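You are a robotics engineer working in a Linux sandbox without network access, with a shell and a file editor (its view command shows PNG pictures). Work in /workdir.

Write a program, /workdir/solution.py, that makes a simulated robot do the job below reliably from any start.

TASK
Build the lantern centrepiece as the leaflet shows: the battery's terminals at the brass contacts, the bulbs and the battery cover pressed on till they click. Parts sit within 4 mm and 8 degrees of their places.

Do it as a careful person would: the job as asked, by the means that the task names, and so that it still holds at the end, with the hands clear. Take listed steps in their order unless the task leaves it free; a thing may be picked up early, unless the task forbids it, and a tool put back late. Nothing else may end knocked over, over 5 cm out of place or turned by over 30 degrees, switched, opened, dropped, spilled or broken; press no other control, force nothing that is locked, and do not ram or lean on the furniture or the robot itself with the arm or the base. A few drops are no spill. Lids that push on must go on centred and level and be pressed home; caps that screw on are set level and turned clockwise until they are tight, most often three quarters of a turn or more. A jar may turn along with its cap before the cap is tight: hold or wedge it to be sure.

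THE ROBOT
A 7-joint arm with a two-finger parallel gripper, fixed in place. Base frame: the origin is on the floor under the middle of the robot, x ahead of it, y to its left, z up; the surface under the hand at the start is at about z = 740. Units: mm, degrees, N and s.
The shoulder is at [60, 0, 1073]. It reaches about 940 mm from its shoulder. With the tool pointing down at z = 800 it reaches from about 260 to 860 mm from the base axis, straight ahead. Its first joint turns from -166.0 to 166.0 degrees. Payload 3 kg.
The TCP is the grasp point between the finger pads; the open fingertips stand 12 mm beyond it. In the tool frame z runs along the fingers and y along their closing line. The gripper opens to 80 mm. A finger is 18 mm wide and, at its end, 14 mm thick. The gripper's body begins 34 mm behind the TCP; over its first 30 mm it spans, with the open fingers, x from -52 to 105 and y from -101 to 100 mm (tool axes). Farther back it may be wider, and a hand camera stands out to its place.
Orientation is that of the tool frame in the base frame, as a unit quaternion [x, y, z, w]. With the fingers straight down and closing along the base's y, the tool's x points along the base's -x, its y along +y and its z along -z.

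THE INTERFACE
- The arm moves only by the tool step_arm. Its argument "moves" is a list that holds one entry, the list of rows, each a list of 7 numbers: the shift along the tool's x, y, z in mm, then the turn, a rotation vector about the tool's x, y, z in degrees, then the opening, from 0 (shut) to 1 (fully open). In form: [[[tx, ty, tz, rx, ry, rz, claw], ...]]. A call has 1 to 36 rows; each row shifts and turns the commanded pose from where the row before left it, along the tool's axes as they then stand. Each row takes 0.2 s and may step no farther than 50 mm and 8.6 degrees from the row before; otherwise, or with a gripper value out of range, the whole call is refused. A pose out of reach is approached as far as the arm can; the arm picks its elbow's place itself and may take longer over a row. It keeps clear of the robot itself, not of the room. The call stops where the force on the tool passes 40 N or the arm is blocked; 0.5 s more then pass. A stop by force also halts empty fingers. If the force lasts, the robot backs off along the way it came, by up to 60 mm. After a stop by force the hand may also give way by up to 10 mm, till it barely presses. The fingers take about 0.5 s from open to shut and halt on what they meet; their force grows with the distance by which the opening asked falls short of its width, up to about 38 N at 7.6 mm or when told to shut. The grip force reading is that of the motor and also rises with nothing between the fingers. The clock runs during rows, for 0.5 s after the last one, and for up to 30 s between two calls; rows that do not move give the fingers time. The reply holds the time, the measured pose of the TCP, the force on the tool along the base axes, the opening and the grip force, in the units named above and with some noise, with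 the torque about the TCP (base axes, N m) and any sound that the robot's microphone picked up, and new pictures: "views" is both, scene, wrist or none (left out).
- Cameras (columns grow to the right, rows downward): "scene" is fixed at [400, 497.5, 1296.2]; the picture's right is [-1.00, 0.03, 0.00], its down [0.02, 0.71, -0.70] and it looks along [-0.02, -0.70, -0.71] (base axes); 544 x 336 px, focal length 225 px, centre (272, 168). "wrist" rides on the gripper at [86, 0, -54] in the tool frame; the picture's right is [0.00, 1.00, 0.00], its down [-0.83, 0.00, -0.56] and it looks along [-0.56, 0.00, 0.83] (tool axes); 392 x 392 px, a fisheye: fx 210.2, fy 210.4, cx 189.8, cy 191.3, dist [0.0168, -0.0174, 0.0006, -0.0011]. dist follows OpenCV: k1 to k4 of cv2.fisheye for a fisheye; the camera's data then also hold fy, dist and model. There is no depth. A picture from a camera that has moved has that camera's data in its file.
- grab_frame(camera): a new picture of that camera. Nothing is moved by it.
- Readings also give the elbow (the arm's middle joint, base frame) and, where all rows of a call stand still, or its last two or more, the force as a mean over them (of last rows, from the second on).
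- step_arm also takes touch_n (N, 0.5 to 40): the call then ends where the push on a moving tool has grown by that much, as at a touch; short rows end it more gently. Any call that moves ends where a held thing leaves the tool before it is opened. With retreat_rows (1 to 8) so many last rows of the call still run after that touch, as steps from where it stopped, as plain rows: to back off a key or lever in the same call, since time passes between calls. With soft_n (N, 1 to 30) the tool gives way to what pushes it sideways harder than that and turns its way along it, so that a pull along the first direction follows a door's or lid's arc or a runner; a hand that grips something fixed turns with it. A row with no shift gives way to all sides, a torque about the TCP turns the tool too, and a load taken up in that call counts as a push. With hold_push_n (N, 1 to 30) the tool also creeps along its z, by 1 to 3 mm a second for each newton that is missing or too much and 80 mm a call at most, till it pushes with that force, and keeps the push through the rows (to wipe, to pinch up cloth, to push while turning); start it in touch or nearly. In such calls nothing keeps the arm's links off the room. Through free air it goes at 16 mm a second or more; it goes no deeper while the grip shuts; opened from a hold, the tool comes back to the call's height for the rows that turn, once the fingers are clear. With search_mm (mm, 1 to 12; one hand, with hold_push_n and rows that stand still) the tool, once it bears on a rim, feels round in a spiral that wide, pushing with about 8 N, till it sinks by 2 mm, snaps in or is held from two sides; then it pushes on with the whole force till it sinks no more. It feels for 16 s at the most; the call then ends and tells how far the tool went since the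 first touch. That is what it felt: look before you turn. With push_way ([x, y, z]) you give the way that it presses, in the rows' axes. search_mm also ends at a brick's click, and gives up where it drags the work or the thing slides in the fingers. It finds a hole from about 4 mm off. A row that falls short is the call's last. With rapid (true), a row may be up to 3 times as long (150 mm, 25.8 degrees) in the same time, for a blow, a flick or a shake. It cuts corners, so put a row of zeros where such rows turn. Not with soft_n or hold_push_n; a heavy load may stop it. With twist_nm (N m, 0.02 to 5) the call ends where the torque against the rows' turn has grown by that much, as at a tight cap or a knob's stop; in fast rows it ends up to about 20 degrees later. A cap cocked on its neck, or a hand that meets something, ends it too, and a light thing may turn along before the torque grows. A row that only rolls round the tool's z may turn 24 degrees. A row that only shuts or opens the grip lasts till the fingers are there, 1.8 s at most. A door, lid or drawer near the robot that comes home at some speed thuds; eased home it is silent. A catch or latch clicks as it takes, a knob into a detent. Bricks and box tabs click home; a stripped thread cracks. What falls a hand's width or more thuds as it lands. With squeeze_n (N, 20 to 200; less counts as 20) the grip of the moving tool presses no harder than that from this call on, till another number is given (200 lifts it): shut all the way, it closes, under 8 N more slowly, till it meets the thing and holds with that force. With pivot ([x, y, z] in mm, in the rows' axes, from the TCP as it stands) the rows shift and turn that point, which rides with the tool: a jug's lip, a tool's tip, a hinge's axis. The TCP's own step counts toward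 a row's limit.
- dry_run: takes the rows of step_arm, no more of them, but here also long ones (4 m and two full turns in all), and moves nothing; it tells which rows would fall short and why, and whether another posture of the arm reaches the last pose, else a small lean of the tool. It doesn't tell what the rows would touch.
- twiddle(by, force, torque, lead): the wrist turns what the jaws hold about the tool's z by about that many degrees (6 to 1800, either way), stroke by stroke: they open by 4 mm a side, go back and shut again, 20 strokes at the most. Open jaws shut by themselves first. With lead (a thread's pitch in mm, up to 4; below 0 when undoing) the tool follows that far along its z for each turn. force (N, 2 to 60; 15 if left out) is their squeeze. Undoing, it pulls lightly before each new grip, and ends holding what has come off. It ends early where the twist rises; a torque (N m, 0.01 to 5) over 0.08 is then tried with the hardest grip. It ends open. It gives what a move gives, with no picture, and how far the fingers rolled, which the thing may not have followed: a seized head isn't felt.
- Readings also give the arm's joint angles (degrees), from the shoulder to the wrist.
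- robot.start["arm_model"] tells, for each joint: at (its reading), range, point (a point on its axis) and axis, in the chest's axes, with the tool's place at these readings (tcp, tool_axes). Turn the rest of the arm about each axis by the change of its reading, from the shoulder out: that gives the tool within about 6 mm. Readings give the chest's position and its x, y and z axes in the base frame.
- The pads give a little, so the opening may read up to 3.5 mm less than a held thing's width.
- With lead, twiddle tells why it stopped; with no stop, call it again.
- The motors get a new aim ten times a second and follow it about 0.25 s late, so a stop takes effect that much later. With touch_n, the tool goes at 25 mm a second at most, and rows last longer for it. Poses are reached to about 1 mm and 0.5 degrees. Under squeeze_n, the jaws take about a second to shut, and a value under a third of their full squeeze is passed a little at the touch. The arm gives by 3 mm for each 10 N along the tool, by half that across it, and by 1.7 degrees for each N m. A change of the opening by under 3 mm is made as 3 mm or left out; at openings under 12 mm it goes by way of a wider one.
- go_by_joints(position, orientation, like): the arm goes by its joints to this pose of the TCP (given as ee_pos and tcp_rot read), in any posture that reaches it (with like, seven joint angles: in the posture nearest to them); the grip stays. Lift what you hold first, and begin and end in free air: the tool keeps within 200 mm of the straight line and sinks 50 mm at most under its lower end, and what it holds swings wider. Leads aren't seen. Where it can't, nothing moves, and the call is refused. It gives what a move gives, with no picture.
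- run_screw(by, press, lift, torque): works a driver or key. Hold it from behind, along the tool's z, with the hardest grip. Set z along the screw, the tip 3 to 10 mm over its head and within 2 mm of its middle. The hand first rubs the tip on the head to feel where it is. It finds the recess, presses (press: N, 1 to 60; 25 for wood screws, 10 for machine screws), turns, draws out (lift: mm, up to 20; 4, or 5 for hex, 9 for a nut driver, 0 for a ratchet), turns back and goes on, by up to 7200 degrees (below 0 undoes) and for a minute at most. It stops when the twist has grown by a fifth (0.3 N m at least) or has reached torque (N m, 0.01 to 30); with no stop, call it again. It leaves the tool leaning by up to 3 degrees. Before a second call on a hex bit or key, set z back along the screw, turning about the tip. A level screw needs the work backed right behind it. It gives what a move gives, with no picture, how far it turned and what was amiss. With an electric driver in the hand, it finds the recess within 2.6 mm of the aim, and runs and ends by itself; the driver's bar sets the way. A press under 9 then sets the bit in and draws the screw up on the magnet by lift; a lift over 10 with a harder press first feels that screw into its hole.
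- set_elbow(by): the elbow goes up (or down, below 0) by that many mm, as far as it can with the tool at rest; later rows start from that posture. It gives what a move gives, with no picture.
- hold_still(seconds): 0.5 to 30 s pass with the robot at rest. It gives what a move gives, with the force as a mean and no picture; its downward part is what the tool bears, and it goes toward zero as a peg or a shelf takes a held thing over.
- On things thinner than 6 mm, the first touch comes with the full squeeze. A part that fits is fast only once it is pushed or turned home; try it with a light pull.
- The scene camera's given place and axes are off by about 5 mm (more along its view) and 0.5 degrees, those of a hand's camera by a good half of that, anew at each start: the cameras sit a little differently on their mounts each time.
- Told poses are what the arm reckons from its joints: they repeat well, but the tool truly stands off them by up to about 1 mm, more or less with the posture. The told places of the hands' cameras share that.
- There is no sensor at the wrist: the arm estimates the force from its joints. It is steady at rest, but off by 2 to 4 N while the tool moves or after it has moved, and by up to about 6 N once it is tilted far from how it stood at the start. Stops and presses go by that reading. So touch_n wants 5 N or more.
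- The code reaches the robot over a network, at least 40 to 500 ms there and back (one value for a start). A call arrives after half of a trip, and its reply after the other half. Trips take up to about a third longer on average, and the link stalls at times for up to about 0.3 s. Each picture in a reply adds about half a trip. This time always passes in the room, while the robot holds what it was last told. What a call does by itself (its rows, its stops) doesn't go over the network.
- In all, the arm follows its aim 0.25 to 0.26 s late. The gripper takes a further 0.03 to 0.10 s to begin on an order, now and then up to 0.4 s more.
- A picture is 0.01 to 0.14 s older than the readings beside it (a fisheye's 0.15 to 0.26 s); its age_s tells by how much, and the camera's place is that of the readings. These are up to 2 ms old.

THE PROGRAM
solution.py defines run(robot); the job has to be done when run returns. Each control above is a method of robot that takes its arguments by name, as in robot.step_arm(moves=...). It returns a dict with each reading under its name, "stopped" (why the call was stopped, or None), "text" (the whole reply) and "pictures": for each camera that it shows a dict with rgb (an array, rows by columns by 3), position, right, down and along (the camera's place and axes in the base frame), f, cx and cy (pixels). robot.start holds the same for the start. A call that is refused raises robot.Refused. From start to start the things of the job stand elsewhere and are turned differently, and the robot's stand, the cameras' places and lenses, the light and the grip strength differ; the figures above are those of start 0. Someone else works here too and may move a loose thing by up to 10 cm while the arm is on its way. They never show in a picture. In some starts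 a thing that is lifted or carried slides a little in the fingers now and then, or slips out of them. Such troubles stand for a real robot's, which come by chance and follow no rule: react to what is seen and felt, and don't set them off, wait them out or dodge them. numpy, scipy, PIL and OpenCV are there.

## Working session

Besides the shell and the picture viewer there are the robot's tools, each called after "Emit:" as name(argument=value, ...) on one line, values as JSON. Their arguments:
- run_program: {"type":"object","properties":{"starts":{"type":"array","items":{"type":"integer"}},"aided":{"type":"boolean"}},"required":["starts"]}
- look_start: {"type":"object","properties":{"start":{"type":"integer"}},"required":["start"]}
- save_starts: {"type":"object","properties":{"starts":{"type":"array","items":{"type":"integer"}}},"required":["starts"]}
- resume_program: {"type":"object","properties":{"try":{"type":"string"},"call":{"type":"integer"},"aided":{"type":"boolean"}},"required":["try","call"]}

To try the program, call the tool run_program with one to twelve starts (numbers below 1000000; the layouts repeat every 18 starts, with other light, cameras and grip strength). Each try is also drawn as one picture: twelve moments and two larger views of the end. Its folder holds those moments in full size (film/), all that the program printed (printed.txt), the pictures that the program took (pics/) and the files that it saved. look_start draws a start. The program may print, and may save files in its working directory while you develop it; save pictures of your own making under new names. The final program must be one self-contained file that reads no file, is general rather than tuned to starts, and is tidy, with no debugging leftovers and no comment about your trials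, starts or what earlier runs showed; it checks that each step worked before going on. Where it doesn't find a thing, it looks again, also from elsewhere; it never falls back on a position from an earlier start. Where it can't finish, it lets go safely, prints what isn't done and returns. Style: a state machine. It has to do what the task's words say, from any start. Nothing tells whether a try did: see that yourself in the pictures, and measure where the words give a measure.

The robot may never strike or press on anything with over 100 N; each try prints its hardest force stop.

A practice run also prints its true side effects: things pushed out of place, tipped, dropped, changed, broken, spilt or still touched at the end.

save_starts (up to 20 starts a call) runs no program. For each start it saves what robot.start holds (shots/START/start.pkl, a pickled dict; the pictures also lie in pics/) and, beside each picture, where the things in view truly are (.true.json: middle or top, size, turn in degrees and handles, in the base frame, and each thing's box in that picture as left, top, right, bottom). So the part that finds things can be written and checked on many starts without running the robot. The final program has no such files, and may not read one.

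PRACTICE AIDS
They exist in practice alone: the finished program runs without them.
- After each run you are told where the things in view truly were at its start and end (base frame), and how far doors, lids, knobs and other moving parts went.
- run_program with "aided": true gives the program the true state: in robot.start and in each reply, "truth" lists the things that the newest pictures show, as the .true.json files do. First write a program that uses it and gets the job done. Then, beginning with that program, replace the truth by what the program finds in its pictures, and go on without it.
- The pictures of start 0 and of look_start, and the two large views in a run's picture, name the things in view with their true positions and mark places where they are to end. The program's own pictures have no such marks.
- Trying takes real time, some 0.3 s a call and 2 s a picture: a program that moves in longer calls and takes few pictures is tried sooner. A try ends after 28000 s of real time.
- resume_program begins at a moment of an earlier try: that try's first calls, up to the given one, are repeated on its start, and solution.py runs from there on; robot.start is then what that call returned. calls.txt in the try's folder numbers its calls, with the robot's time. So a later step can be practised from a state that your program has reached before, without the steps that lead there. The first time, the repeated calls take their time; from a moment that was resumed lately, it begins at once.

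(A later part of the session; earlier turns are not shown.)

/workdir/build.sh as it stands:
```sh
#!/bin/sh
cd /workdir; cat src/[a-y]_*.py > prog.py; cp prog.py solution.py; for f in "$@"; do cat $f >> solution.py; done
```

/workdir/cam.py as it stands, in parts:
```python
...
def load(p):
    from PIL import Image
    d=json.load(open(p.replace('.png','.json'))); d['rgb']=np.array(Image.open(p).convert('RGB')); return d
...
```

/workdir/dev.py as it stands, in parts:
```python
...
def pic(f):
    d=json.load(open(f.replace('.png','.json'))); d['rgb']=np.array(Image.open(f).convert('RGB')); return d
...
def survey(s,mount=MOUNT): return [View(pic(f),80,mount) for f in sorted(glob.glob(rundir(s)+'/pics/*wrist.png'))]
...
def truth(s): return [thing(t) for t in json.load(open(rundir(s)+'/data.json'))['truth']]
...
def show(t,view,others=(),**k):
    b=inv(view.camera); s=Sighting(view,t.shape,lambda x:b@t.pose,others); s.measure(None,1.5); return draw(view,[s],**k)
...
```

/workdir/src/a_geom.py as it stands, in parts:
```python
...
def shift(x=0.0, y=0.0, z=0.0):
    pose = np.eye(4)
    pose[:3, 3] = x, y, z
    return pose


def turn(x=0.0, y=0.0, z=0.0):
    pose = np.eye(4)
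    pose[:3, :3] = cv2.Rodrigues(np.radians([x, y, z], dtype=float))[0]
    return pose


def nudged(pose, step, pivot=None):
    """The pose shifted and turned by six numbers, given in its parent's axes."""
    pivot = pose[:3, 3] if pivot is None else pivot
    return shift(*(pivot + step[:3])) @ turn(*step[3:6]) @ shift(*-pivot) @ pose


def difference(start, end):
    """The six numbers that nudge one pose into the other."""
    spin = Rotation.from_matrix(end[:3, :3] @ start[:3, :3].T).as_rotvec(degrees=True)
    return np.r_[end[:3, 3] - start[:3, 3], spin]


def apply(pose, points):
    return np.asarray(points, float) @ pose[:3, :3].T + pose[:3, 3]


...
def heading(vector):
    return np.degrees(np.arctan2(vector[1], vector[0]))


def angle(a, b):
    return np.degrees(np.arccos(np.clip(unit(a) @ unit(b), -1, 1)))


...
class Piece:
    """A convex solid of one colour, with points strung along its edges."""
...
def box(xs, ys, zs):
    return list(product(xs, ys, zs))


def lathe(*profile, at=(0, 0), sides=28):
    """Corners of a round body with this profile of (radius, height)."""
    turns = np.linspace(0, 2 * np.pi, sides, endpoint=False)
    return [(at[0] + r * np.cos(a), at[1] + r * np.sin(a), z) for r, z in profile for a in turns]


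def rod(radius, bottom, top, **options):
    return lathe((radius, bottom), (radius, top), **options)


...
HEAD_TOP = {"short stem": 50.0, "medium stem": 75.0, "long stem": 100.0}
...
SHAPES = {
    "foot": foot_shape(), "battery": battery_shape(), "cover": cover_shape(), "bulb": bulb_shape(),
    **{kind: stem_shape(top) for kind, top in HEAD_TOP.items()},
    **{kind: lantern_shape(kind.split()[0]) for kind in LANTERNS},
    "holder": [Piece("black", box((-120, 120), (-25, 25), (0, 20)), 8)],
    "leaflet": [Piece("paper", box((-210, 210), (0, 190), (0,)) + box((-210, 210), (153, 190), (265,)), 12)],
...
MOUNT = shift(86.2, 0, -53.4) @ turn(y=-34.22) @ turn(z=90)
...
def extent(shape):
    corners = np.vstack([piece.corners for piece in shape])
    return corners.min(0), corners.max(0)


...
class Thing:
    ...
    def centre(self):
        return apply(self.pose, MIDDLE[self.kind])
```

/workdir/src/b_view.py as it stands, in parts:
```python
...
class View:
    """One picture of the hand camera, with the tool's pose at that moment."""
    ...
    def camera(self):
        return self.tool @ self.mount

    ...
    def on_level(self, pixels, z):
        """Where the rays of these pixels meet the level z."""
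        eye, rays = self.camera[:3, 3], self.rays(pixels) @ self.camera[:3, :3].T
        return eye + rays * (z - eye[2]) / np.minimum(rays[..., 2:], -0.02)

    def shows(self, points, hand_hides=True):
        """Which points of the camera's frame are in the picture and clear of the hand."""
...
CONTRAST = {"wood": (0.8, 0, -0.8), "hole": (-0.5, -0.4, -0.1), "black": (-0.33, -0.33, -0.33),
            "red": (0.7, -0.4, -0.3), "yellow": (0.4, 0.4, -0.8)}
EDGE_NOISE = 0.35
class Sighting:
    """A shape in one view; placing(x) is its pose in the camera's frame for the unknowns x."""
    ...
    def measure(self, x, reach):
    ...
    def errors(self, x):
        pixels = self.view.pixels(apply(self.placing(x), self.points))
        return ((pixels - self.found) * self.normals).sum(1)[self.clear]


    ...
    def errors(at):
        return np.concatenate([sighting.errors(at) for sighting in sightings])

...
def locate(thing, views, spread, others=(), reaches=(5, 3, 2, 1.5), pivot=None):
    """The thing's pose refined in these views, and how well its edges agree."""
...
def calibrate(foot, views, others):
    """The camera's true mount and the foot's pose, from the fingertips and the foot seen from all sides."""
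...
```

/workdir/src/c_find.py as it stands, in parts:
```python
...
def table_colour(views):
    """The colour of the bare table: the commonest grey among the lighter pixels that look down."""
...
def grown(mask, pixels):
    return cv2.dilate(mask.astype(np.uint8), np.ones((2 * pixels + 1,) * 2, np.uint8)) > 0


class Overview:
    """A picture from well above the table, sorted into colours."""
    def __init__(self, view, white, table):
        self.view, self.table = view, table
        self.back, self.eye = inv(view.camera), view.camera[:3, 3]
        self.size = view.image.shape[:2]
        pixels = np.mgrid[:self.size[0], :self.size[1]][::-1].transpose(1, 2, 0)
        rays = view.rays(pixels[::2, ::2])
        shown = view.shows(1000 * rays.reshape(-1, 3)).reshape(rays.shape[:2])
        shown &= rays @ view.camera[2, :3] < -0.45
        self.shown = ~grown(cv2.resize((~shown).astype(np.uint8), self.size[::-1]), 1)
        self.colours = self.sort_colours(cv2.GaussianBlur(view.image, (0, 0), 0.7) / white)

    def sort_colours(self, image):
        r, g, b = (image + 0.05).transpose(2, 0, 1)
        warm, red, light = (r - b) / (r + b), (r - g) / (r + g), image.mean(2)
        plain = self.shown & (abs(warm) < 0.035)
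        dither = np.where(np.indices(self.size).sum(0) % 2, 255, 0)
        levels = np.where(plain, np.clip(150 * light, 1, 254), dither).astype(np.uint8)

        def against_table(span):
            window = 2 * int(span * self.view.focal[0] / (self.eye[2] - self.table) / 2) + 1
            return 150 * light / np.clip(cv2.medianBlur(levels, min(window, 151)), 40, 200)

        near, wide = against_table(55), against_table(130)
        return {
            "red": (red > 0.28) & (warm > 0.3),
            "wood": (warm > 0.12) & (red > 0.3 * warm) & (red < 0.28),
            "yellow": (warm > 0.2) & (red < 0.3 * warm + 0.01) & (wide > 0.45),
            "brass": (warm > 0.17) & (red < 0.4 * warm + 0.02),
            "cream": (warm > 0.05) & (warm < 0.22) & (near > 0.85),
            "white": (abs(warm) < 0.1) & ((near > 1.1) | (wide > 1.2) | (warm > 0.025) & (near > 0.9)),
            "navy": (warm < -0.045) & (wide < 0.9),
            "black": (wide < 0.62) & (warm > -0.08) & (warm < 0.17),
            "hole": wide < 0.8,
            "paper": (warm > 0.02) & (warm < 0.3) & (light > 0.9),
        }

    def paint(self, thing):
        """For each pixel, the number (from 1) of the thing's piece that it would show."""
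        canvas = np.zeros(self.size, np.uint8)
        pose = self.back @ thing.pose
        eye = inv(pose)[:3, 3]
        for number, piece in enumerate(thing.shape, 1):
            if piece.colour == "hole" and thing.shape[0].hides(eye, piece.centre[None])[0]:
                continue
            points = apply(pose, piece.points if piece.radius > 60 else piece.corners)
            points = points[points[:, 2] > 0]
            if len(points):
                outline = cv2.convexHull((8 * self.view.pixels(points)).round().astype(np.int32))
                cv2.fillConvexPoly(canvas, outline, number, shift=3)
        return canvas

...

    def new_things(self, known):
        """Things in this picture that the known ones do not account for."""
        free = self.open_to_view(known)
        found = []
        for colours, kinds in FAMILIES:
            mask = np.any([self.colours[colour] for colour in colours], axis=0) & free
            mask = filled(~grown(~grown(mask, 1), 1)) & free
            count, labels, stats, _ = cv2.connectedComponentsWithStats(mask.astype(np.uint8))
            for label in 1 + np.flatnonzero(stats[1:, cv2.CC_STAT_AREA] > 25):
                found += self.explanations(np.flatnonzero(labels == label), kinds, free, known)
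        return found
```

View /workdir/v/a.png

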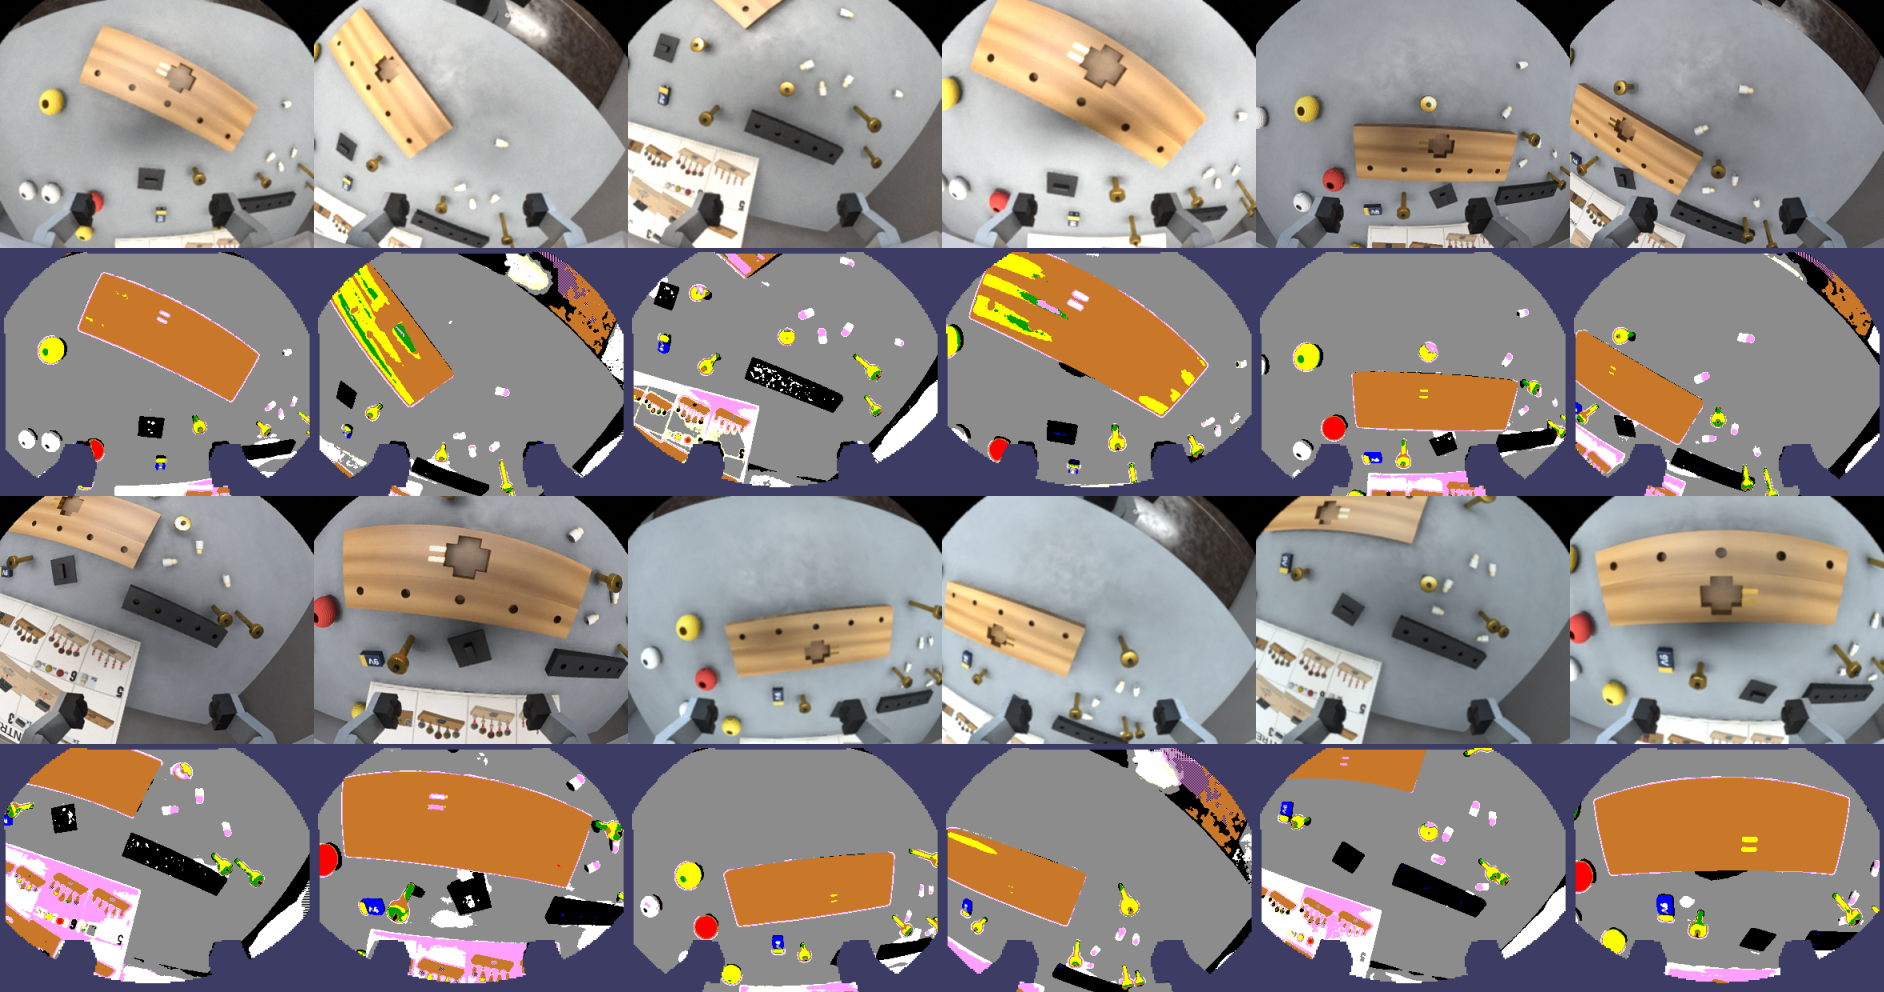

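```bash
cd /workdir && python3 - <<'E'
p='src/c_find.py'; s=open(p).read()
a=s.index('        return {\n            "red"'); b=s.index('    def paint')
s=s[:a]+'''        clipped = self.view.image[..., 0] > 248
        return {
            "red": (red > 0.28) & (warm > 0.3),
            "wood": (warm > 0.1) & ((red > 0.3 * warm) | clipped) & (red < 0.33),
            "yellow": (warm > 0.2) & (red < 0.3 * warm + 0.01) & (wide > 0.45),
            "brass": ((warm > 0.16) | clipped & (warm > 0.04)) & (red < 0.4 * warm + 0.02),
            "cream": (warm > 0.045) & (warm < 0.22) & (near > 0.85) & (wide > 0.7),
            "white": (abs(warm) < 0.1) & (wide > 0.8) & ((near > 1.1) | (wide > 1.2) | (warm > 0.025) & (near > 0.9)),
            "navy": (warm < -0.045) & (wide < 0.9),
            "black": (wide < 0.62) & (warm > -0.08) & (warm < 0.17),
            "hole": wide < 0.8,
            "paper": (light > 1.17) | (warm > 0.03) & (light > 0.85),
        }

'''+s[b:]
s=s.replace("self.size[::-1]), 1)","self.size[::-1]), 2)")
s=s.replace('''    def new_things(self, known):''','''    def leaflet_guesses(self):
        """Leaflets that stand on a long straight border of a big pale patch, facing the robot."""
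        mask = ~grown(~grown(self.colours["paper"] & self.shown, 2), 4)
        outlines, _ = cv2.findContours(grown(mask, 2).astype(np.uint8), cv2.RETR_EXTERNAL, cv2.CHAIN_APPROX_NONE)
        for outline in outlines:
            if cv2.contourArea(outline) > 2500:
                spots = self.view.on_level(outline[:, 0], self.table)[:, :2].astype(np.float32)
                corners = cv2.approxPolyDP(cv2.convexHull(spots, clockwise=True), 8, True)[:, 0]
                for left, right in zip(np.roll(corners, -1, axis=0), corners):
                    yaw = heading(right - left)
                    if 130 < norm(right - left) < 460 and angle(turn(z=yaw)[:2, 1], left + right) < 55:
                        for end, side in ((left, 1), (right, -1)):
                            yield Thing("leaflet", shift(*end, self.table) @ turn(z=yaw) @ shift(x=210 * side))

    def new_things(self, known):''')
s=s.rstrip()+'''


def find_leaflet(overviews):
    """The leaflet whose sheet is pale, with bare table around it, in all the pictures; or None."""
    def score(leaflet):
        inside = around = 0
        for overview in overviews:
            sheet = overview.paint(leaflet) > 0
            pale = overview.colours["paper"]
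            inside += (2 * pale[sheet & overview.shown] - 1.0).sum()
            around += pale[grown(sheet, 10) & ~grown(sheet, 2) & overview.shown].sum()
        return inside - 2 * around

    guesses = [guess for overview in overviews for guess in overview.leaflet_guesses()]
    leaflet = max(guesses, key=score, default=None)
    if leaflet is None or score(leaflet) < 2000:
        return None
    views = [overview.view for overview in overviews if overview.paint(leaflet).any()]
    leaflet.pose, _ = locate(leaflet, views, (15, 15, 0.5, 0, 0, 4), reaches=(10, 6, 4, 2))
    return leaflet


'''
s=s.replace('''            "paper": (light''','''            "paper": (light''')
open(p,'w').write(s)
p='src/b_view.py'; s=open(p).read()
s=s.replace('''"yellow": (0.4, 0.4, -0.8)}''','''"yellow": (0.4, 0.4, -0.8), "paper": (0.5, 0.3, 0.2)}''')
open(p,'w').write(s)
E
./build.sh; cat > t6.py <<'E'
from dev import *
ims=[]; C={}
for s in range(18,36):
    V=survey(s); T=truth(s); foot=[t for t in T if t.kind=='foot'][0]; O=[t for t in T if t is not foot]
    m,p,sup=calibrate(foot,V[-4:],O); C[s]=m
    for v in V: v.mount=m
    w=table_colour(V[1:7]); OV=[Overview(v,w,739.3) for v in V[1:13]]
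    t0=time.time(); L=find_leaflet(OV); tl=[t for t in T if t.kind=='leaflet']
    print(s,difference(MOUNT,m),round(p[2,3],1),round(sup,2),None if L is None else (L.pose[:3,3],round(heading(L.pose[:,0]),1)),[difference(t.pose,L.pose) for t in tl],round(time.time()-t0,1))
    if L and s%3==0:
        for o in sorted(OV,key=lambda o:-(o.paint(L)>0)[o.shown].sum())[1:3]: ims.append(show(L,o.view,size=380))
pickle.dump(C,open('v/cal.pkl','wb'))
sheet(ims,4)
E
python3 t6.py
```

```text
18 [-0.86 -0.33  2.69 -0.03  0.12 -0.08] 738.8 0.98 (array([825.89, -40.37, 741.37]), np.float64(-88.5)) [array([-1.17, -1.05,  1.37, -0.  ,  0.  , -0.5 ])] 0.1
19 [-4.31  2.17  1.95 -0.19  0.32 -0.21] 738.6 0.96 (array([818.09, 101.63, 741.04]), np.float64(-88.8)) [] 0.2
20 [-0.78 -1.1  -0.92 -0.14 -0.31 -0.13] 739.5 0.99 (array([824.69,  45.55, 742.01]), np.float64(-84.7)) [] 0.1
21 [-2.09 -0.68  0.65 -0.13 -0.03 -0.2 ] 739.0 0.99 (array([943.71, 173.83, 741.3 ]), np.float64(-89.2)) [] 0.1
22 [-0.25 -2.27 -0.9   0.04  0.07 -0.17] 739.1 0.99 (array([839.09, 212.51, 742.09]), np.float64(-90.2)) [array([-0.91,  1.51,  2.09,  0.  ,  0.  , -0.17])] 0.1
23 [ 2.96  1.79 -3.97 -0.02 -0.06 -0.17] 739.2 0.99 (array([825.15, 259.19, 741.97]), np.float64(-93.1)) [] 0.2
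24 [-1.53 -1.49 -0.18 -0.33  0.02  0.  ] 739.1 0.99 (array([832.32, 220.43, 742.36]), np.float64(-89.7)) [] 0.1
25 [-1.27  0.15  4.03 -0.04  0.18 -0.5 ] 739.2 0.97 (array([896.01,  88.33, 740.63]), np.float64(-87.2)) [] 0.1
26 [ 3.68 -0.79 -4.08 -0.06  0.25  0.38] 739.3 0.98 (array([827.18,  64.26, 741.32]), np.float64(-91.0)) [] 0.1
27 [ 0.84 -0.   -5.17  0.02 -0.26 -0.01] 739.3 0.98 (array([883.73,  91.02, 741.18]), np.float64(-84.1)) [] 0.1
28 [ 1.81 -2.95  0.86 -0.33  0.08 -0.31] 739.7 0.99 (array([864.9 , 193.02, 742.18]), np.float64(-89.0)) [] 0.2
29 [-2.31 -1.09  0.91 -0.28  0.28 -0.12] 739.0 0.99 (array([846.84,  90.96, 742.24]), np.float64(-90.9)) [] 0.2
30 [ 1.95 -0.15 -2.95 -0.18 -0.45 -0.16] 739.3 0.98 (array([814.57,  89.81, 742.11]), np.float64(-88.3)) [array([-0.49,  1.12,  2.11,  0.  ,  0.  , -0.26])] 0.2
31 [-0.23  0.12 -2.82 -0.05 -0.2  -0.42] 738.9 0.98 (array([843.25, 172.46, 742.15]), np.float64(-93.0)) [array([ 0.12, -0.51,  2.15,  0.  ,  0.  ,  0.04])] 0.1
32 [ 0.81 -0.25 -0.26 -0.28 -0.13 -0.26] 739.0 0.98 (array([ 559.81, -598.29,  742.07]), np.float64(-128.2)) [] 0.1
33 [-1.16 -0.97  0.26 -0.08 -0.17  0.04] 738.4 0.99 (array([886.38,  89.23, 741.47]), np.float64(-89.6)) [] 0.1
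34 [ 2.7  -1.61 -2.93 -0.04 -0.05 -0.17] 738.6 0.98 (array([862.53, 211.57, 740.73]), np.float64(-88.2)) [] 0.1
35 [ 0.48  1.64  2.05 -0.06 -0.47 -0.16] 739.0 0.99 (array([820.36,  57.13, 741.93]), np.float64(-91.8)) [] 0.1
```

View /workdir/v/a.png

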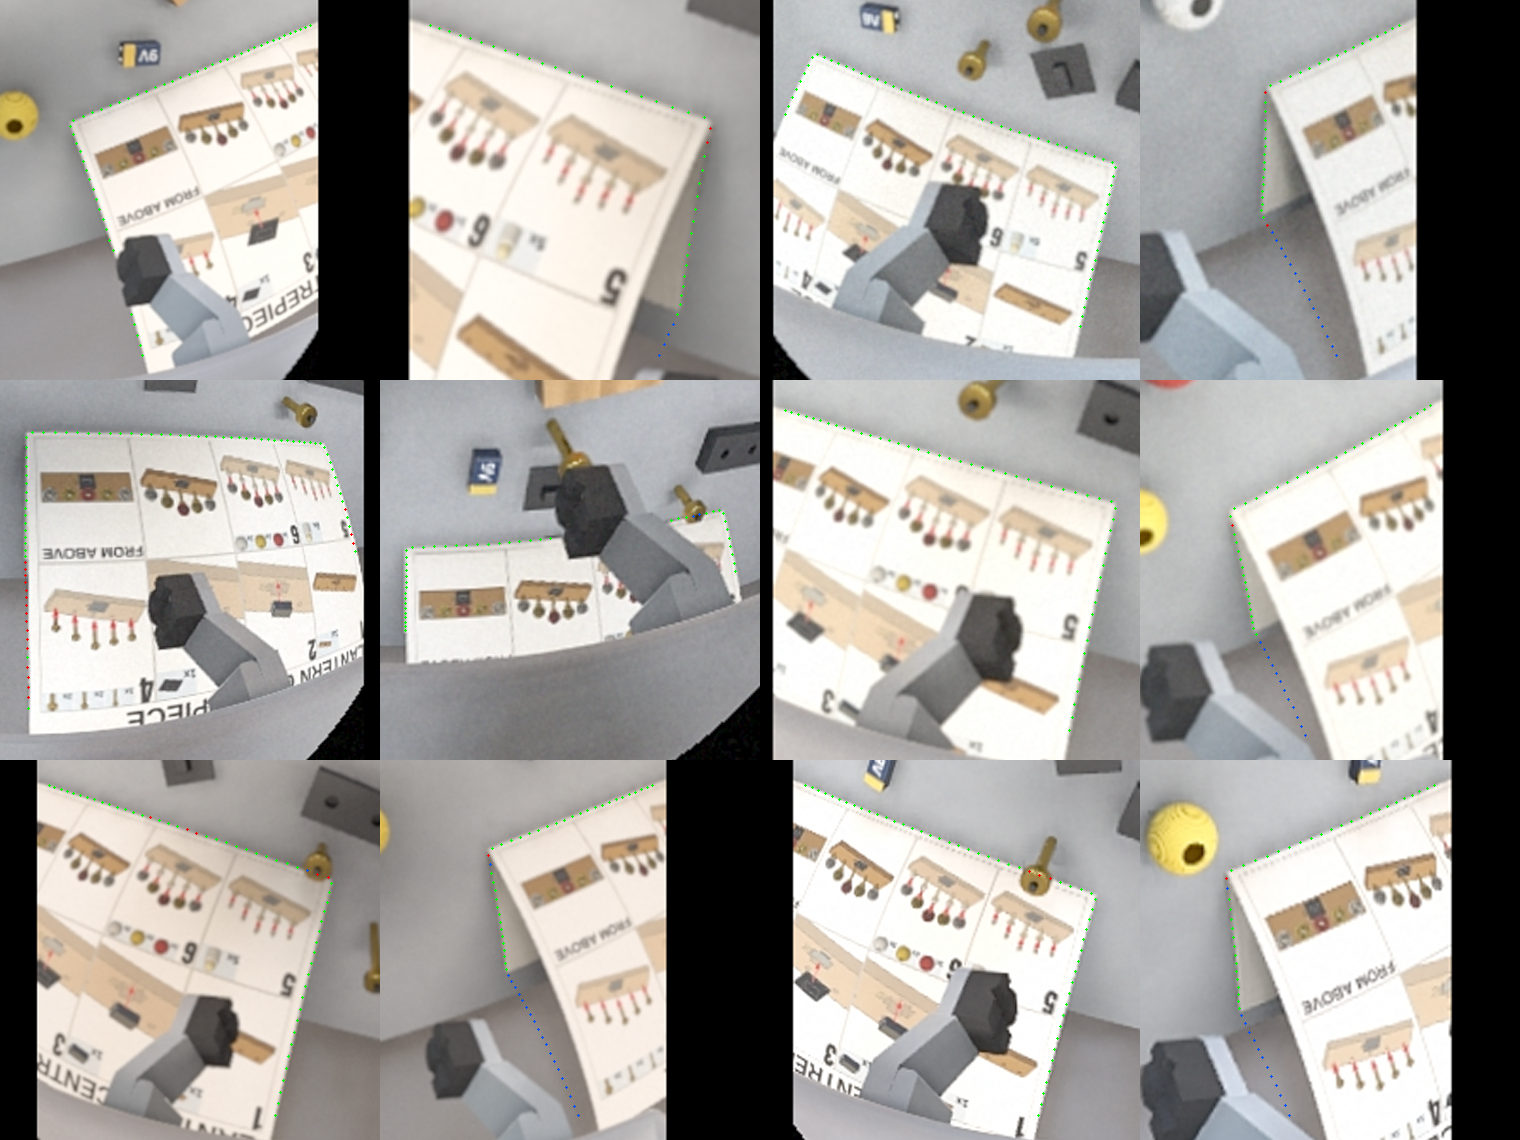

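```bash
cd /workdir && cat > t7.py <<'E'
from dev import *
from multiprocessing import Pool
C=pickle.load(open('v/cal.pkl','rb'))
def one(s):
    V=survey(s,C[s]); T=truth(s); w=table_colour(V[1:7]); OV=[Overview(v,w,739.3) for v in V]; L=find_leaflet(OV[1:13]); R=[]
    for k,o in enumerate(OV):
        t0=time.time(); F=o.new_things([L]); dt=time.time()-t0
        for l,sup,t in F:
            same=[u for u in T if u.kind==t.kind and norm(u.centre-t.centre)<8]
            e=None
            if same:
                u=same[0]; e=angle(u.pose[:3,2],t.pose[:3,2])
                if t.kind in('battery','foot'): e=angle(u.pose[:3,0],t.pose[:3,0])
                if t.kind in('cover','holder'): e=angle(u.pose[:3,0],t.pose[:3,0]); e=min(e,180-e)
            near=any(norm(u.centre-t.centre)<45 for u in T)
            R.append((s,k,t.kind,l,sup,e,near,t,dt,any(u.kind==t.kind for u in T)))
    return R
if __name__=='__main__':
    R=sum(Pool(2).map(one,range(18,36)),[]); pickle.dump([r[:7]+(r[7].pose,)+r[8:] for r in R],open('v/det.pkl','wb'))
    print('time',np.mean([r[8] for r in R]))
    for kind in SHAPES:
        A=[r for r in R if r[2]==kind and r[9]]
        for nm,B in (('true',[r for r in A if r[5] is not None and r[5]<20]),('misturned',[r for r in A if r[5] is not None and r[5]>=20]),('near',[r for r in A if r[5] is None and r[6]]),('false',[r for r in A if r[5] is None and not r[6]])):
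            pc=[3,15,50,90] if nm=='true' else [50,90,97,100]
            if B: print('%-15s%-10s%4d'%(kind,nm,len(B)),'like',np.percentile([r[3] for r in B],pc),'sup',np.percentile([r[4] for r in B],pc),'prod',np.percentile([r[3]*r[4] for r in B],pc))
E
export OMP_NUM_THREADS=1 OPENBLAS_NUM_THREADS=1; time python3 t7.py
```

```text
time 0.7874300950633473
foot           true       139 like [0.87 0.92 0.95 0.98] sup [0.59 0.9  0.99 1.  ] prod [0.56 0.85 0.93 0.98]
foot           misturned  129 like [0.91 0.92 0.93 0.94] sup [0.48 0.52 0.54 0.59] prod [0.44 0.47 0.49 0.52]
foot           near        58 like [0.79 0.89 0.91 0.92] sup [0.39 0.5  0.55 0.61] prod [0.32 0.41 0.47 0.54]
foot           false      175 like [0.54 0.66 0.72 0.73] sup [0.17 0.26 0.31 0.37] prod [0.09 0.15 0.18 0.24]
battery        true       178 like [0.41 0.47 0.56 0.62] sup [0.49 0.6  0.72 0.84] prod [0.25 0.32 0.39 0.49]
battery        misturned   23 like [0.46 0.55 0.56 0.56] sup [0.44 0.55 0.59 0.64] prod [0.21 0.25 0.3  0.34]
battery        near         4 like [0.42 0.45 0.45 0.45] sup [0.67 0.77 0.78 0.78] prod [0.28 0.34 0.35 0.35]
battery        false       39 like [0.47 0.56 0.61 0.63] sup [0.35 0.47 0.57 0.6 ] prod [0.15 0.27 0.29 0.3 ]
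cover          true       210 like [0.71 0.86 0.91 0.96] sup [0.73 0.79 0.82 0.87] prod [0.53 0.69 0.75 0.8 ]
cover          misturned  200 like [0.9  0.94 0.95 0.98] sup [0.56 0.7  0.76 0.8 ] prod [0.51 0.62 0.69 0.7 ]
cover          near        26 like [0.55 0.79 0.87 0.87] sup [0.44 0.51 0.63 0.63] prod [0.23 0.43 0.5  0.5 ]
cover          false      566 like [0.63 0.82 0.84 0.94] sup [0.35 0.48 0.53 0.66] prod [0.21 0.34 0.41 0.5 ]
bulb           true       709 like [0.27 0.44 0.63 0.77] sup [0.49 0.59 0.74 0.89] prod [0.2  0.31 0.43 0.59]
bulb           misturned  170 like [0.43 0.62 0.67 0.81] sup [0.6  0.77 0.84 0.94] prod [0.26 0.39 0.45 0.61]
bulb           near       231 like [0.36 0.53 0.62 0.84] sup [0.62 0.81 0.86 0.95] prod [0.21 0.36 0.47 0.63]
bulb           false      299 like [0.38 0.55 0.7  0.75] sup [0.52 0.73 0.82 0.97] prod [0.19 0.33 0.51 0.72]
short stem     true       173 like [0.57 0.62 0.69 0.79] sup [0.74 0.79 0.89 0.96] prod [0.42 0.53 0.62 0.72]
short stem     near       745 like [0.59 0.74 0.79 0.88] sup [0.59 0.81 0.87 1.  ] prod [0.35 0.57 0.63 0.69]
short stem     false      176 like [0.52 0.72 0.75 0.79] sup [0.57 0.71 0.77 0.84] prod [0.31 0.44 0.49 0.56]
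medium stem    true       138 like [0.61 0.64 0.7  0.8 ] sup [0.78 0.82 0.9  0.96] prod [0.46 0.55 0.64 0.73]
medium stem    near       817 like [0.47 0.63 0.74 0.84] sup [0.56 0.7  0.78 0.91] prod [0.26 0.42 0.53 0.66]
medium stem    false      228 like [0.53 0.74 0.78 0.83] sup [0.6  0.73 0.78 0.85] prod [0.33 0.52 0.56 0.61]
long stem      true        59 like [0.65 0.67 0.7  0.75] sup [0.83 0.85 0.93 0.98] prod [0.56 0.59 0.65 0.72]
long stem      near       618 like [0.45 0.57 0.62 0.79] sup [0.56 0.68 0.74 0.91] prod [0.25 0.37 0.42 0.7 ]
long stem      false      282 like [0.47 0.71 0.75 0.82] sup [0.54 0.72 0.78 0.94] prod [0.24 0.49 0.57 0.62]
white lantern  true       183 like [0.7  0.76 0.83 0.92] sup [0.72 0.84 0.98 1.  ] prod [0.53 0.65 0.8  0.92]
white lantern  misturned  354 like [0.79 0.84 0.85 0.86] sup [0.6  0.77 0.82 1.  ] prod [0.47 0.63 0.67 0.8 ]
white lantern  near        42 like [0.44 0.76 0.79 0.8 ] sup [0.52 0.64 0.77 0.8 ] prod [0.21 0.5  0.59 0.62]
white lantern  false      394 like [0.42 0.58 0.68 0.77] sup [0.35 0.52 0.61 0.66] prod [0.15 0.24 0.3  0.42]
yellow lantern true       186 like [0.86 0.9  0.94 0.96] sup [0.79 0.87 0.99 1.  ] prod [0.72 0.78 0.92 0.96]
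yellow lantern misturned  372 like [0.88 0.9  0.92 0.95] sup [0.69 0.76 0.82 1.  ] prod [0.6  0.68 0.73 0.9 ]
yellow lantern near        42 like [0.4  0.44 0.81 0.92] sup [0.31 0.45 0.78 0.87] prod [0.12 0.17 0.67 0.8 ]
yellow lantern false       35 like [0.38 0.49 0.52 0.52] sup [0.27 0.43 0.52 0.52] prod [0.1  0.17 0.26 0.26]
red lantern    true       119 like [0.82 0.88 0.91 0.94] sup [0.79 0.89 1.   1.  ] prod [0.7  0.78 0.9  0.93]
red lantern    misturned  240 like [0.91 0.94 0.95 0.96] sup [0.84 0.93 0.96 1.  ] prod [0.76 0.84 0.87 0.91]
holder         true        70 like [0.78 0.83 0.89 0.92] sup [0.91 0.95 0.99 1.  ] prod [0.74 0.79 0.88 0.92]
holder         near         4 like [0.7  0.71 0.71 0.71] sup [0.84 0.93 0.93 0.93] prod [0.59 0.66 0.66 0.66]
holder         false      142 like [0.61 0.77 0.79 0.82] sup [0.41 0.61 0.7  0.75] prod [0.25 0.43 0.49 0.6 ]
real	1m50.855s
user	3m32.365s
sys	0m1.491s
```

```bash
cd /workdir && cat > t8.py <<'E'
from dev import *
m=nudged(MOUNT,pickle.load(open('v/joint.pkl','rb'))[0]); ims=[]
def go(t,files,spread=(3,3,1,0,0,5),sep=False):
    V=[View(pic(f'runs/{r}_start0/pics/{n}_wrist.png'),g,m) for r,n,g in files]
    p,sup=locate(t,V,spread,reaches=(8,5,3,2,1.5)); print(t.kind,difference(t.pose,p),round(sup,2)); t=Thing(t.kind,p)
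    for v in V:
        if sep: p,sup=locate(t,[v],(1,1,1,0,0,1),reaches=(3,2,1.5)); print('   ',difference(t.pose,p),round(sup,2))
        ims.append(show(t,v,size=370,gamma=.55))
go(Thing('battery',shift(775,-148,739)@turn(z=-107)),[('006','028',80),('003','013',80)],sep=True)
go(Thing('cover',shift(716,75,739)@turn(z=-97)),[('006','059',40),('006','062',40)],sep=True)
go(Thing('medium stem',shift(540,247,739)),[('007','025',48)])
go(Thing('medium stem',shift(606,-53,739+7.8)),[('007','045',48),('007','064',15),('007','066',15)],(3,3,1,1,1,0),sep=True)
go(Thing('bulb',shift(631,60,747)@turn(z=38)@turn(y=90)@shift(z=-14.5)),[('007','052',36.4),('007','054',36.4)],sep=True)
go(Thing('bulb',shift(606,-53,739+7.8+75+2)),[('007','075',36.4)],(3,3,3,1,1,0))
go(Thing('white lantern',shift(491,-442,739)),[('007','082',80)])
go(Thing('yellow lantern',shift(786,-304,739)),[('003','011',80),('003','013',80)])
go(Thing('white lantern',shift(606,-53,739+7.8+75)),[('007','097',80)])
sheet(ims,5)
E
python3 t8.py
```

```text
battery [ 1.5   0.04 -2.8  -0.   -0.   -1.04] 0.6
    [ 0.6  -0.23 -0.46 -0.   -0.   -0.2 ] 0.73
    [ 0.5  -0.06 -2.21 -0.   -0.    0.04] 0.62
cover [ 0.29  0.1  -0.66 -0.    0.   -0.43] 0.67
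    [ 0.07 -0.   -0.03  0.    0.    0.33] 0.79
    [-0.25 -0.2   0.27 -0.    0.   -0.22] 0.58
medium stem [ 1.94  0.22 -1.51 -0.    0.    0.14] 0.73
medium stem [-0.24 -0.18  0.18  0.12  0.44  0.  ] 0.59
    [ 1.1   0.48 -1.89 -0.   -0.   -0.04] 0.72
    [ 0.53 -1.11 -0.18  0.    0.    0.03] 0.66
    [-0.21 -0.24  0.13  0.    0.    0.14] 0.59
bulb [-0.66  0.22 -1.9   0.   -0.   -1.42] 0.58
    [-0.05 -0.09 -0.87  0.   -0.    0.33] 0.7
    [ 0.16  0.07 -0.52  0.   -0.   -0.41] 0.56
bulb [-0.36  0.07 -0.23 -0.11  0.45  0.  ] 0.81
white lantern [-2.33  0.54  0.68 -0.   -0.    2.43] 0.62
yellow lantern [-0.43  0.58 -0.14 -0.    0.   -2.25] 0.92
white lantern [-1.54 -1.04  0.79 -0.    0.    0.64] 0.73
```

View /workdir/v/a.png

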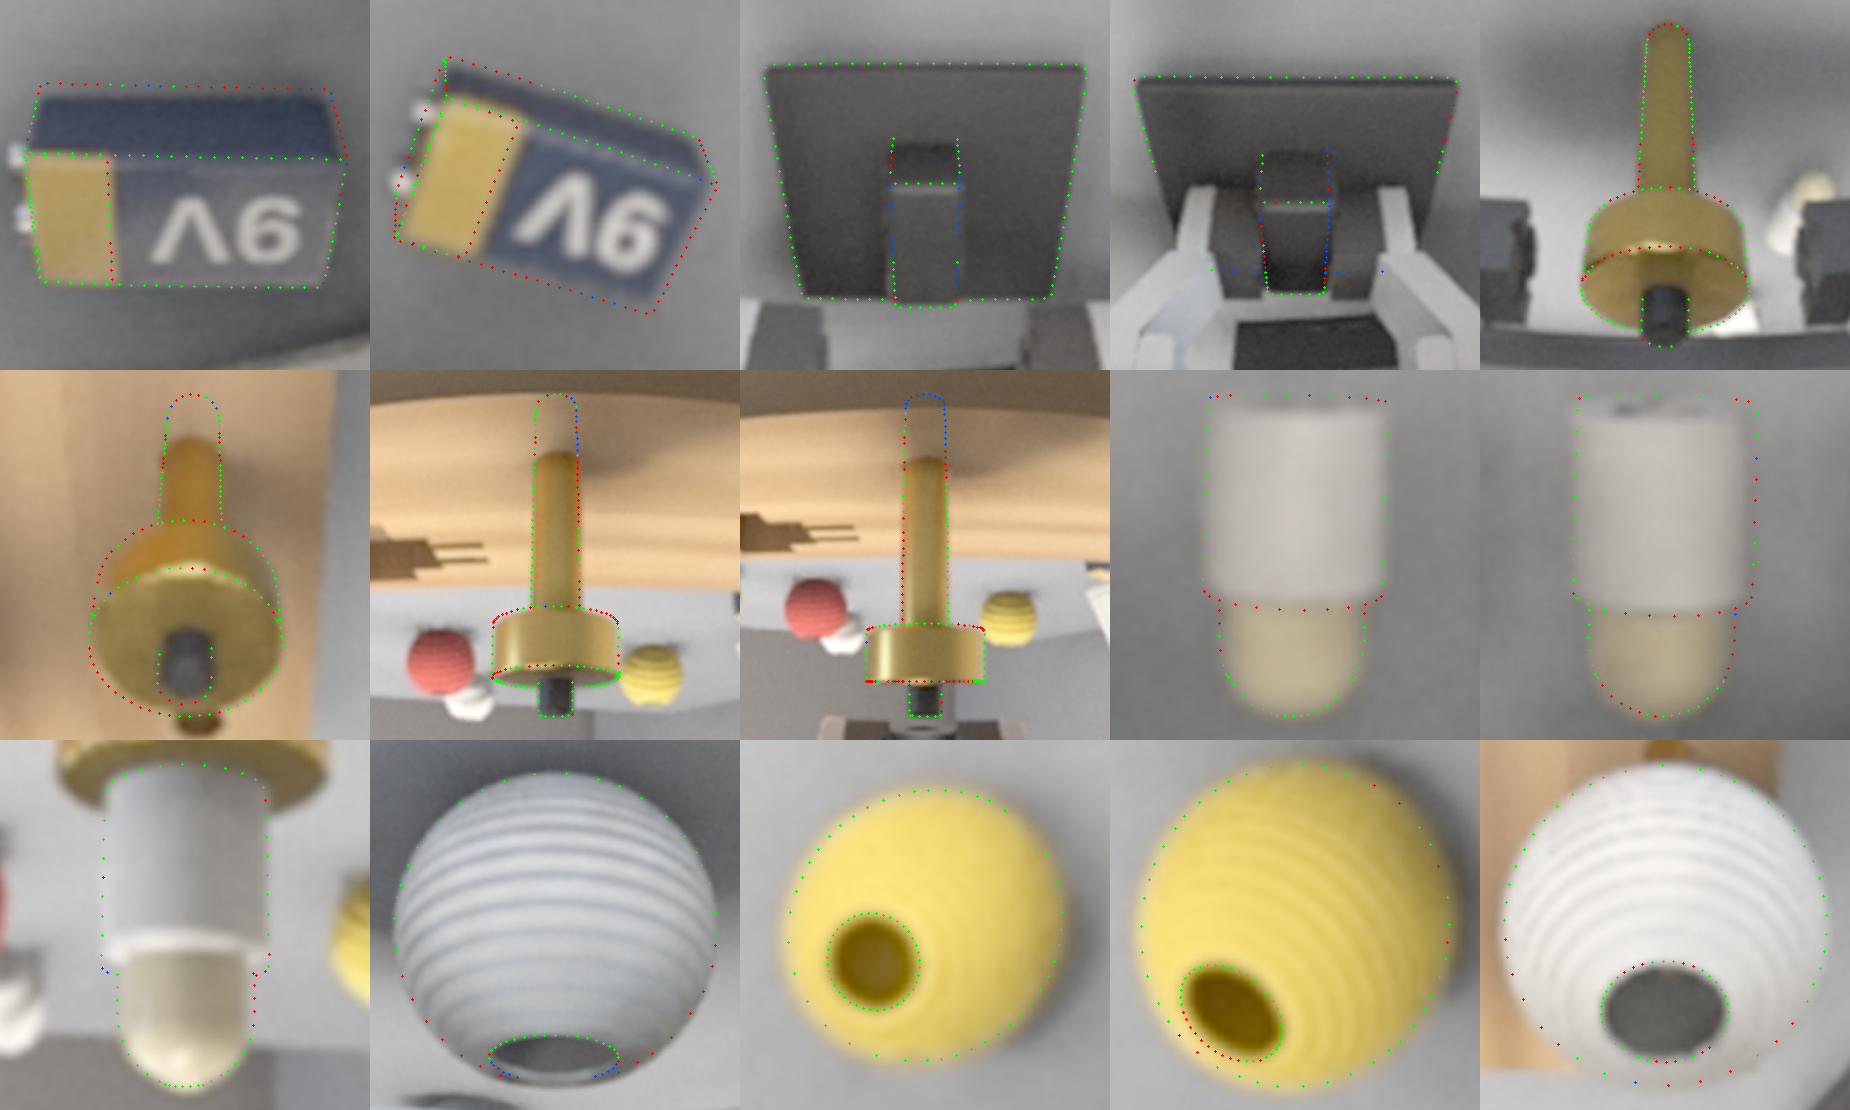

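```bash
cd /workdir && cat > dims.py <<'E'
from dev import *
from scipy.spatial import cKDTree
def bary(pc):
    C=pc.corners; W=np.zeros((len(pc.points),len(C)))
    for i,(p,t) in enumerate(zip(pc.points,pc.tangents)):
        d=C-p; al=d@t; on=norm(d-al[:,None]*t,axis=1)<1e-6
        a=np.where(on&(al<0),al,-1e9).argmax(); b=np.where(on&(al>0),al,1e9).argmin()
        W[i,a]=al[b]/(al[b]-al[a]); W[i,b]=1-W[i,a]
    return W
def dimfit(build,g0,gs,cases,reaches=(4,3,2,2,1.5,1.5),names=None):
    """cases: [pose, spread, views, others, extra-args]; build(g,*extra)->shape"""
    g0=np.array(g0,float); g=g0.copy(); gs=np.maximum(gs,1e-5); X=[np.zeros(6) for c in cases]
    for reach in reaches:
        H=np.diag(gs**-2.); b=(g-g0)/gs**2; keep=[]; E=[]; cache={}; N=0
        for (pose,spread,views,others,ex),x in zip(cases,X):
            if ex not in cache:
                sh=build(g,*ex); W=[bary(p) for p in sh]; P=np.vstack([p.points for p in sh])
                dP=[(np.vstack([w@p.corners for w,p in zip(W,build(g+d,*ex))])-P)/.01 for d in .01*np.eye(len(g))]
                cache[ex]=sh,cKDTree(P),dP
            sh,tree,dP=cache[ex]; piv=apply(pose,np.mean(extent(sh),0)); xs=np.maximum(np.array(spread,float),1e-4)
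            sg=[Sighting(v,sh,lambda x,b=inv(v.camera):b@nudged(pose,x,piv),others) for v in views]
            for q in sg: q.measure(x,reach)
            sg=[q for q in sg if len(q.points)]
            if not sg: keep.append(None); continue
            er=lambda x:np.concatenate([q.errors(x) for q in sg]); e=er(x); N+=sum(len(q.points) for q in sg)
            Jx=np.stack([er(x+d)-e for d in .01*np.eye(6)],1)/.01; P0=[q.points for q in sg]; I=[tree.query(p)[1] for p in P0]; Jg=[]
            for d in dP:
                for q,p,i in zip(sg,P0,I): q.points=p+.01*d[i]
                Jg.append((er(x)-e)/.01)
            Jg=np.stack(Jg,1); w=1/(1+(e/(.35*reach))**2)/.5
            A=(Jx.T*w)@Jx+np.diag(xs**-2); B=(Jx.T*w)@Jg; c=(Jx.T*w)@e+x/xs**2
            H+=(Jg.T*w)@Jg-B.T@np.linalg.solve(A,B); b=b+(Jg.T*w)@e-B.T@np.linalg.solve(A,c); keep.append((A,B,c)); E.append(e)
        dg=-np.linalg.solve(H,b); g=g+dg
        X=[x-np.linalg.solve(k[0],k[2]+k[1]@dg) if k else x for x,k in zip(X,keep)]
    E=np.concatenate(E); print(dict(zip(names.split(),g.round(2).tolist())),'sd',np.sqrt(np.diag(inv(H))),'med',np.median(abs(E)).round(2),'sup',((abs(E)<.8).sum()/N).round(2),'dx',np.mean(X,0))
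    return g,X
def battery(g): return [Piece("navy", box(g[:2], (-g[2], g[2]), (g[3], g[4])), creases=True),Piece("yellow", box(g[5:7], (-g[7], g[7]), (g[4]+.05, g[4]+.1)))]
BAT=('x0 x1 w z0 z1 y0 y1 yw',[-23.7,20.7,13,.3,17,9,20.3,12.7],[1,1,1,.05,.5,1,1,1])
def cover(g): return [Piece("black", box((-g[0], g[0]), (-g[1], g[1]), g[2:4]), 3),Piece("black", box((-g[4], g[4]), (-g[5], g[5]), (g[3], g[6])), creases=True)]
COV=('a b z0 z1 ra rb rz',[30,29,3.2,5.7,16,6.5,19.7],[1,1,.5,1,1,1,1])
def stem(g,top): return [Piece("brass", rod(g[0], g[1], top+g[3], sides=20)),Piece("brass", rod(g[2], top+g[3], top+g[4]), creases=True),Piece("black", rod(g[5], top+g[4], top+g[6], sides=12))]
STEM=('r z0 R h0 h1 pr pz',[5.5,.3,13.5,-11.7,-.3,3.8,7.7],[1,.05,1,1,1,1,1])
def bulb(g):
    dome=[(g[3], g[2])] + [(g[3] * np.cos(a), g[4] + (g[5]-g[4]) * np.sin(a)) for a in np.radians([0, 25, 50, 72])]
    return [Piece("white", rod(g[0], g[1], g[2], sides=24)), Piece("cream", lathe(*dome, sides=16), 1.5)]
BULB=('r z0 z1 dr dz top',[7.7,.3,17,6.3,22.5,29],[1,.05,1,1,1,1])
def lantern(g,colour):
    arc = np.radians(np.linspace(-66, 66, 11))
    globe = lathe(*zip(g[0] * np.cos(arc), 23.5 + g[1] * np.sin(arc) / np.sin(arc[-1])), sides=24)
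    return [Piece(colour, globe, 5)] + [Piece("hole", rod(g[2], z, z + 0.05, sides=20)) for z in (23.4-g[1], 23.55+g[1])]
LAN=('r h b',[26.5,23.5,9],[1,1,1])
E
cat > t9.py <<'E'
from dims import *
m=nudged(MOUNT,pickle.load(open('v/joint.pkl','rb'))[0]); C=pickle.load(open('v/cal.pkl','rb'))
def W(*files): return [View(pic(f'runs/{r}_start0/pics/{n}_wrist.png'),g,m) for r,n,g in files]
sp=(2,2,.7,0,0,3)
def far(kind):
    out=[]
    for s in range(18,36):
        V=survey(s,C[s])[1:]; T=truth(s)
        for t in T:
            if kind in t.kind and not(t.kind=='bulb' and t.pose[2,2]>.5):
                vs=[v for v in V if norm(v.camera[:3,3]-t.centre)<(330 if kind in('battery','cover') else 270) and v.shows(apply(inv(v.camera),t.centre[None]))[0]]
                ex=(HEAD_TOP[t.kind],) if kind=='stem' else (t.kind.split()[0],) if kind=='lantern' else ()
                if vs: out.append([shift(z=-.8)@t.pose,(1,1,.3,0,0,1),vs,[o for o in T if o is not t],ex])
    return out
foot=Thing('foot',shift(552.4,-107.3,739)@turn(z=21.7))
near=dict(battery=[[shift(776,-148,739)@turn(z=-108),sp,W(f),[],()] for f in [('006','028',80),('003','013',80),('003','011',80)]],
cover=[[shift(716,75,739)@turn(z=-97),sp,W(f),[],()] for f in [('006','059',40),('006','062',40)]],
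stem=[[shift(540.5,247,739),sp,W(('007','025',48)),[],(75,)]]+[[shift(606,-53,746.8),(1,1,.7,.5,.5,0),W(f),[foot],(75,)] for f in [('007','045',48),('007','064',15),('007','066',15)]],
bulb=[[shift(631,60,747)@turn(z=38)@turn(y=90)@shift(z=-14.5),sp,W(f),[],()] for f in [('007','052',36.4),('007','054',36.4)]]+[[shift(606,-53,823.8),(1,1,3,.5,.5,0),W(('007','075',36.4)),[],()]],
lantern=[[shift(491,-442,739),sp,W(('007','082',80)),[],('white',)],[shift(786,-304,739),sp,W(('003','011',80),('003','013',80)),[],('yellow',)],[shift(606,-53,821.8),sp,W(('007','097',80)),[],('white',)]])
for k,b,(nm,g,gs) in (('battery',battery,BAT),('cover',cover,COV),('stem',stem,STEM),('bulb',bulb,BULB),('lantern',lantern,LAN)):
    print(k); dimfit(b,g,np.array(gs),near[k],names=nm); dimfit(b,g,np.array(gs),far(k),names=nm,reaches=(3,2,2,1.5))
E
export OMP_NUM_THREADS=1 OPENBLAS_NUM_THREADS=1; time python3 t9.py
```

```text
battery
{'x0': -23.15, 'x1': 20.36, 'w': 12.42, 'z0': 0.31, 'z1': 16.03, 'y0': 8.34, 'y1': 20.8, 'yw': 12.85} sd [0.48 0.47 0.09 0.05 0.21 0.47 0.47 0.14] med 0.24 sup 0.86 dx [-0.95  0.23  0.05 -0.   -0.    1.13]
{'x0': -23.49, 'x1': 20.49, 'w': 12.56, 'z0': 0.32, 'z1': 15.1, 'y0': 8.64, 'y1': 20.8, 'yw': 12.77} sd [0.27 0.3  0.04 0.05 0.12 0.28 0.28 0.08] med 0.17 sup 0.95 dx [-0.02 -0.04 -0.01  0.   -0.   -0.07]
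cover
{'a': 29.72, 'b': 28.71, 'z0': 2.99, 'z1': 6.05, 'ra': 15.42, 'rb': 6.36, 'rz': 19.79} sd [0.33 0.21 0.43 0.52 0.15 0.08 0.39] med 0.16 sup 0.71 dx [ 0.11 -0.44 -0.1  -0.    0.   -0.37]
{'a': 29.83, 'b': 28.89, 'z0': 2.01, 'z1': 4.92, 'ra': 15.8, 'rb': 6.79, 'rz': 19.13} sd [0.08 0.07 0.24 0.23 0.08 0.07 0.23] med 0.2 sup 0.81 dx [ 0.12 -0.08 -0.07  0.   -0.    0.1 ]
stem
{'r': 5.79, 'z0': 0.3, 'R': 13.74, 'h0': -11.59, 'h1': -0.5, 'pr': 3.79, 'pz': 7.56} sd [0.04 0.05 0.06 0.27 0.26 0.07 0.28] med 0.23 sup 0.88 dx [ 0.04  0.17  0.08 -0.03 -0.01 -0.1 ]
{'r': 5.73, 'z0': 0.33, 'R': 13.8, 'h0': -11.58, 'h1': -1.14, 'pr': 3.9, 'pz': 7.91} sd [0.04 0.05 0.03 0.15 0.13 0.05 0.24] med 0.19 sup 0.95 dx [-0.03  0.02  0.09 -0.   -0.    0.02]
bulb
{'r': 7.6, 'z0': 0.31, 'z1': 15.73, 'dr': 5.79, 'dz': 22.78, 'top': 28.05} sd [0.07 0.05 0.17 0.08 0.41 0.2 ] med 0.28 sup 0.88 dx [-0.2   1.32 -0.22  0.   -0.01 -0.74]
{'r': 7.52, 'z0': 0.29, 'z1': 15.87, 'dr': 5.48, 'dz': 22.7, 'top': 28.0} sd [0.06 0.05 0.2  0.08 0.43 0.16] med 0.23 sup 0.92 dx [-0.3  -0.    0.08  0.   -0.    0.11]
lantern
{'r': 26.99, 'h': 23.41, 'b': 8.71} sd [0.09 0.14 0.07] med 0.21 sup 0.87 dx [-0.65 -0.08 -0.36 -0.    0.    0.48]
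{'r': 27.11, 'h': 22.84, 'b': 8.96} sd [0.06 0.14 0.05] med 0.18 sup 0.99 dx [-0.5   0.71  0.01 -0.   -0.   -0.04]
real	0m16.541s
user	0m16.195s
sys	0m0.263s
```

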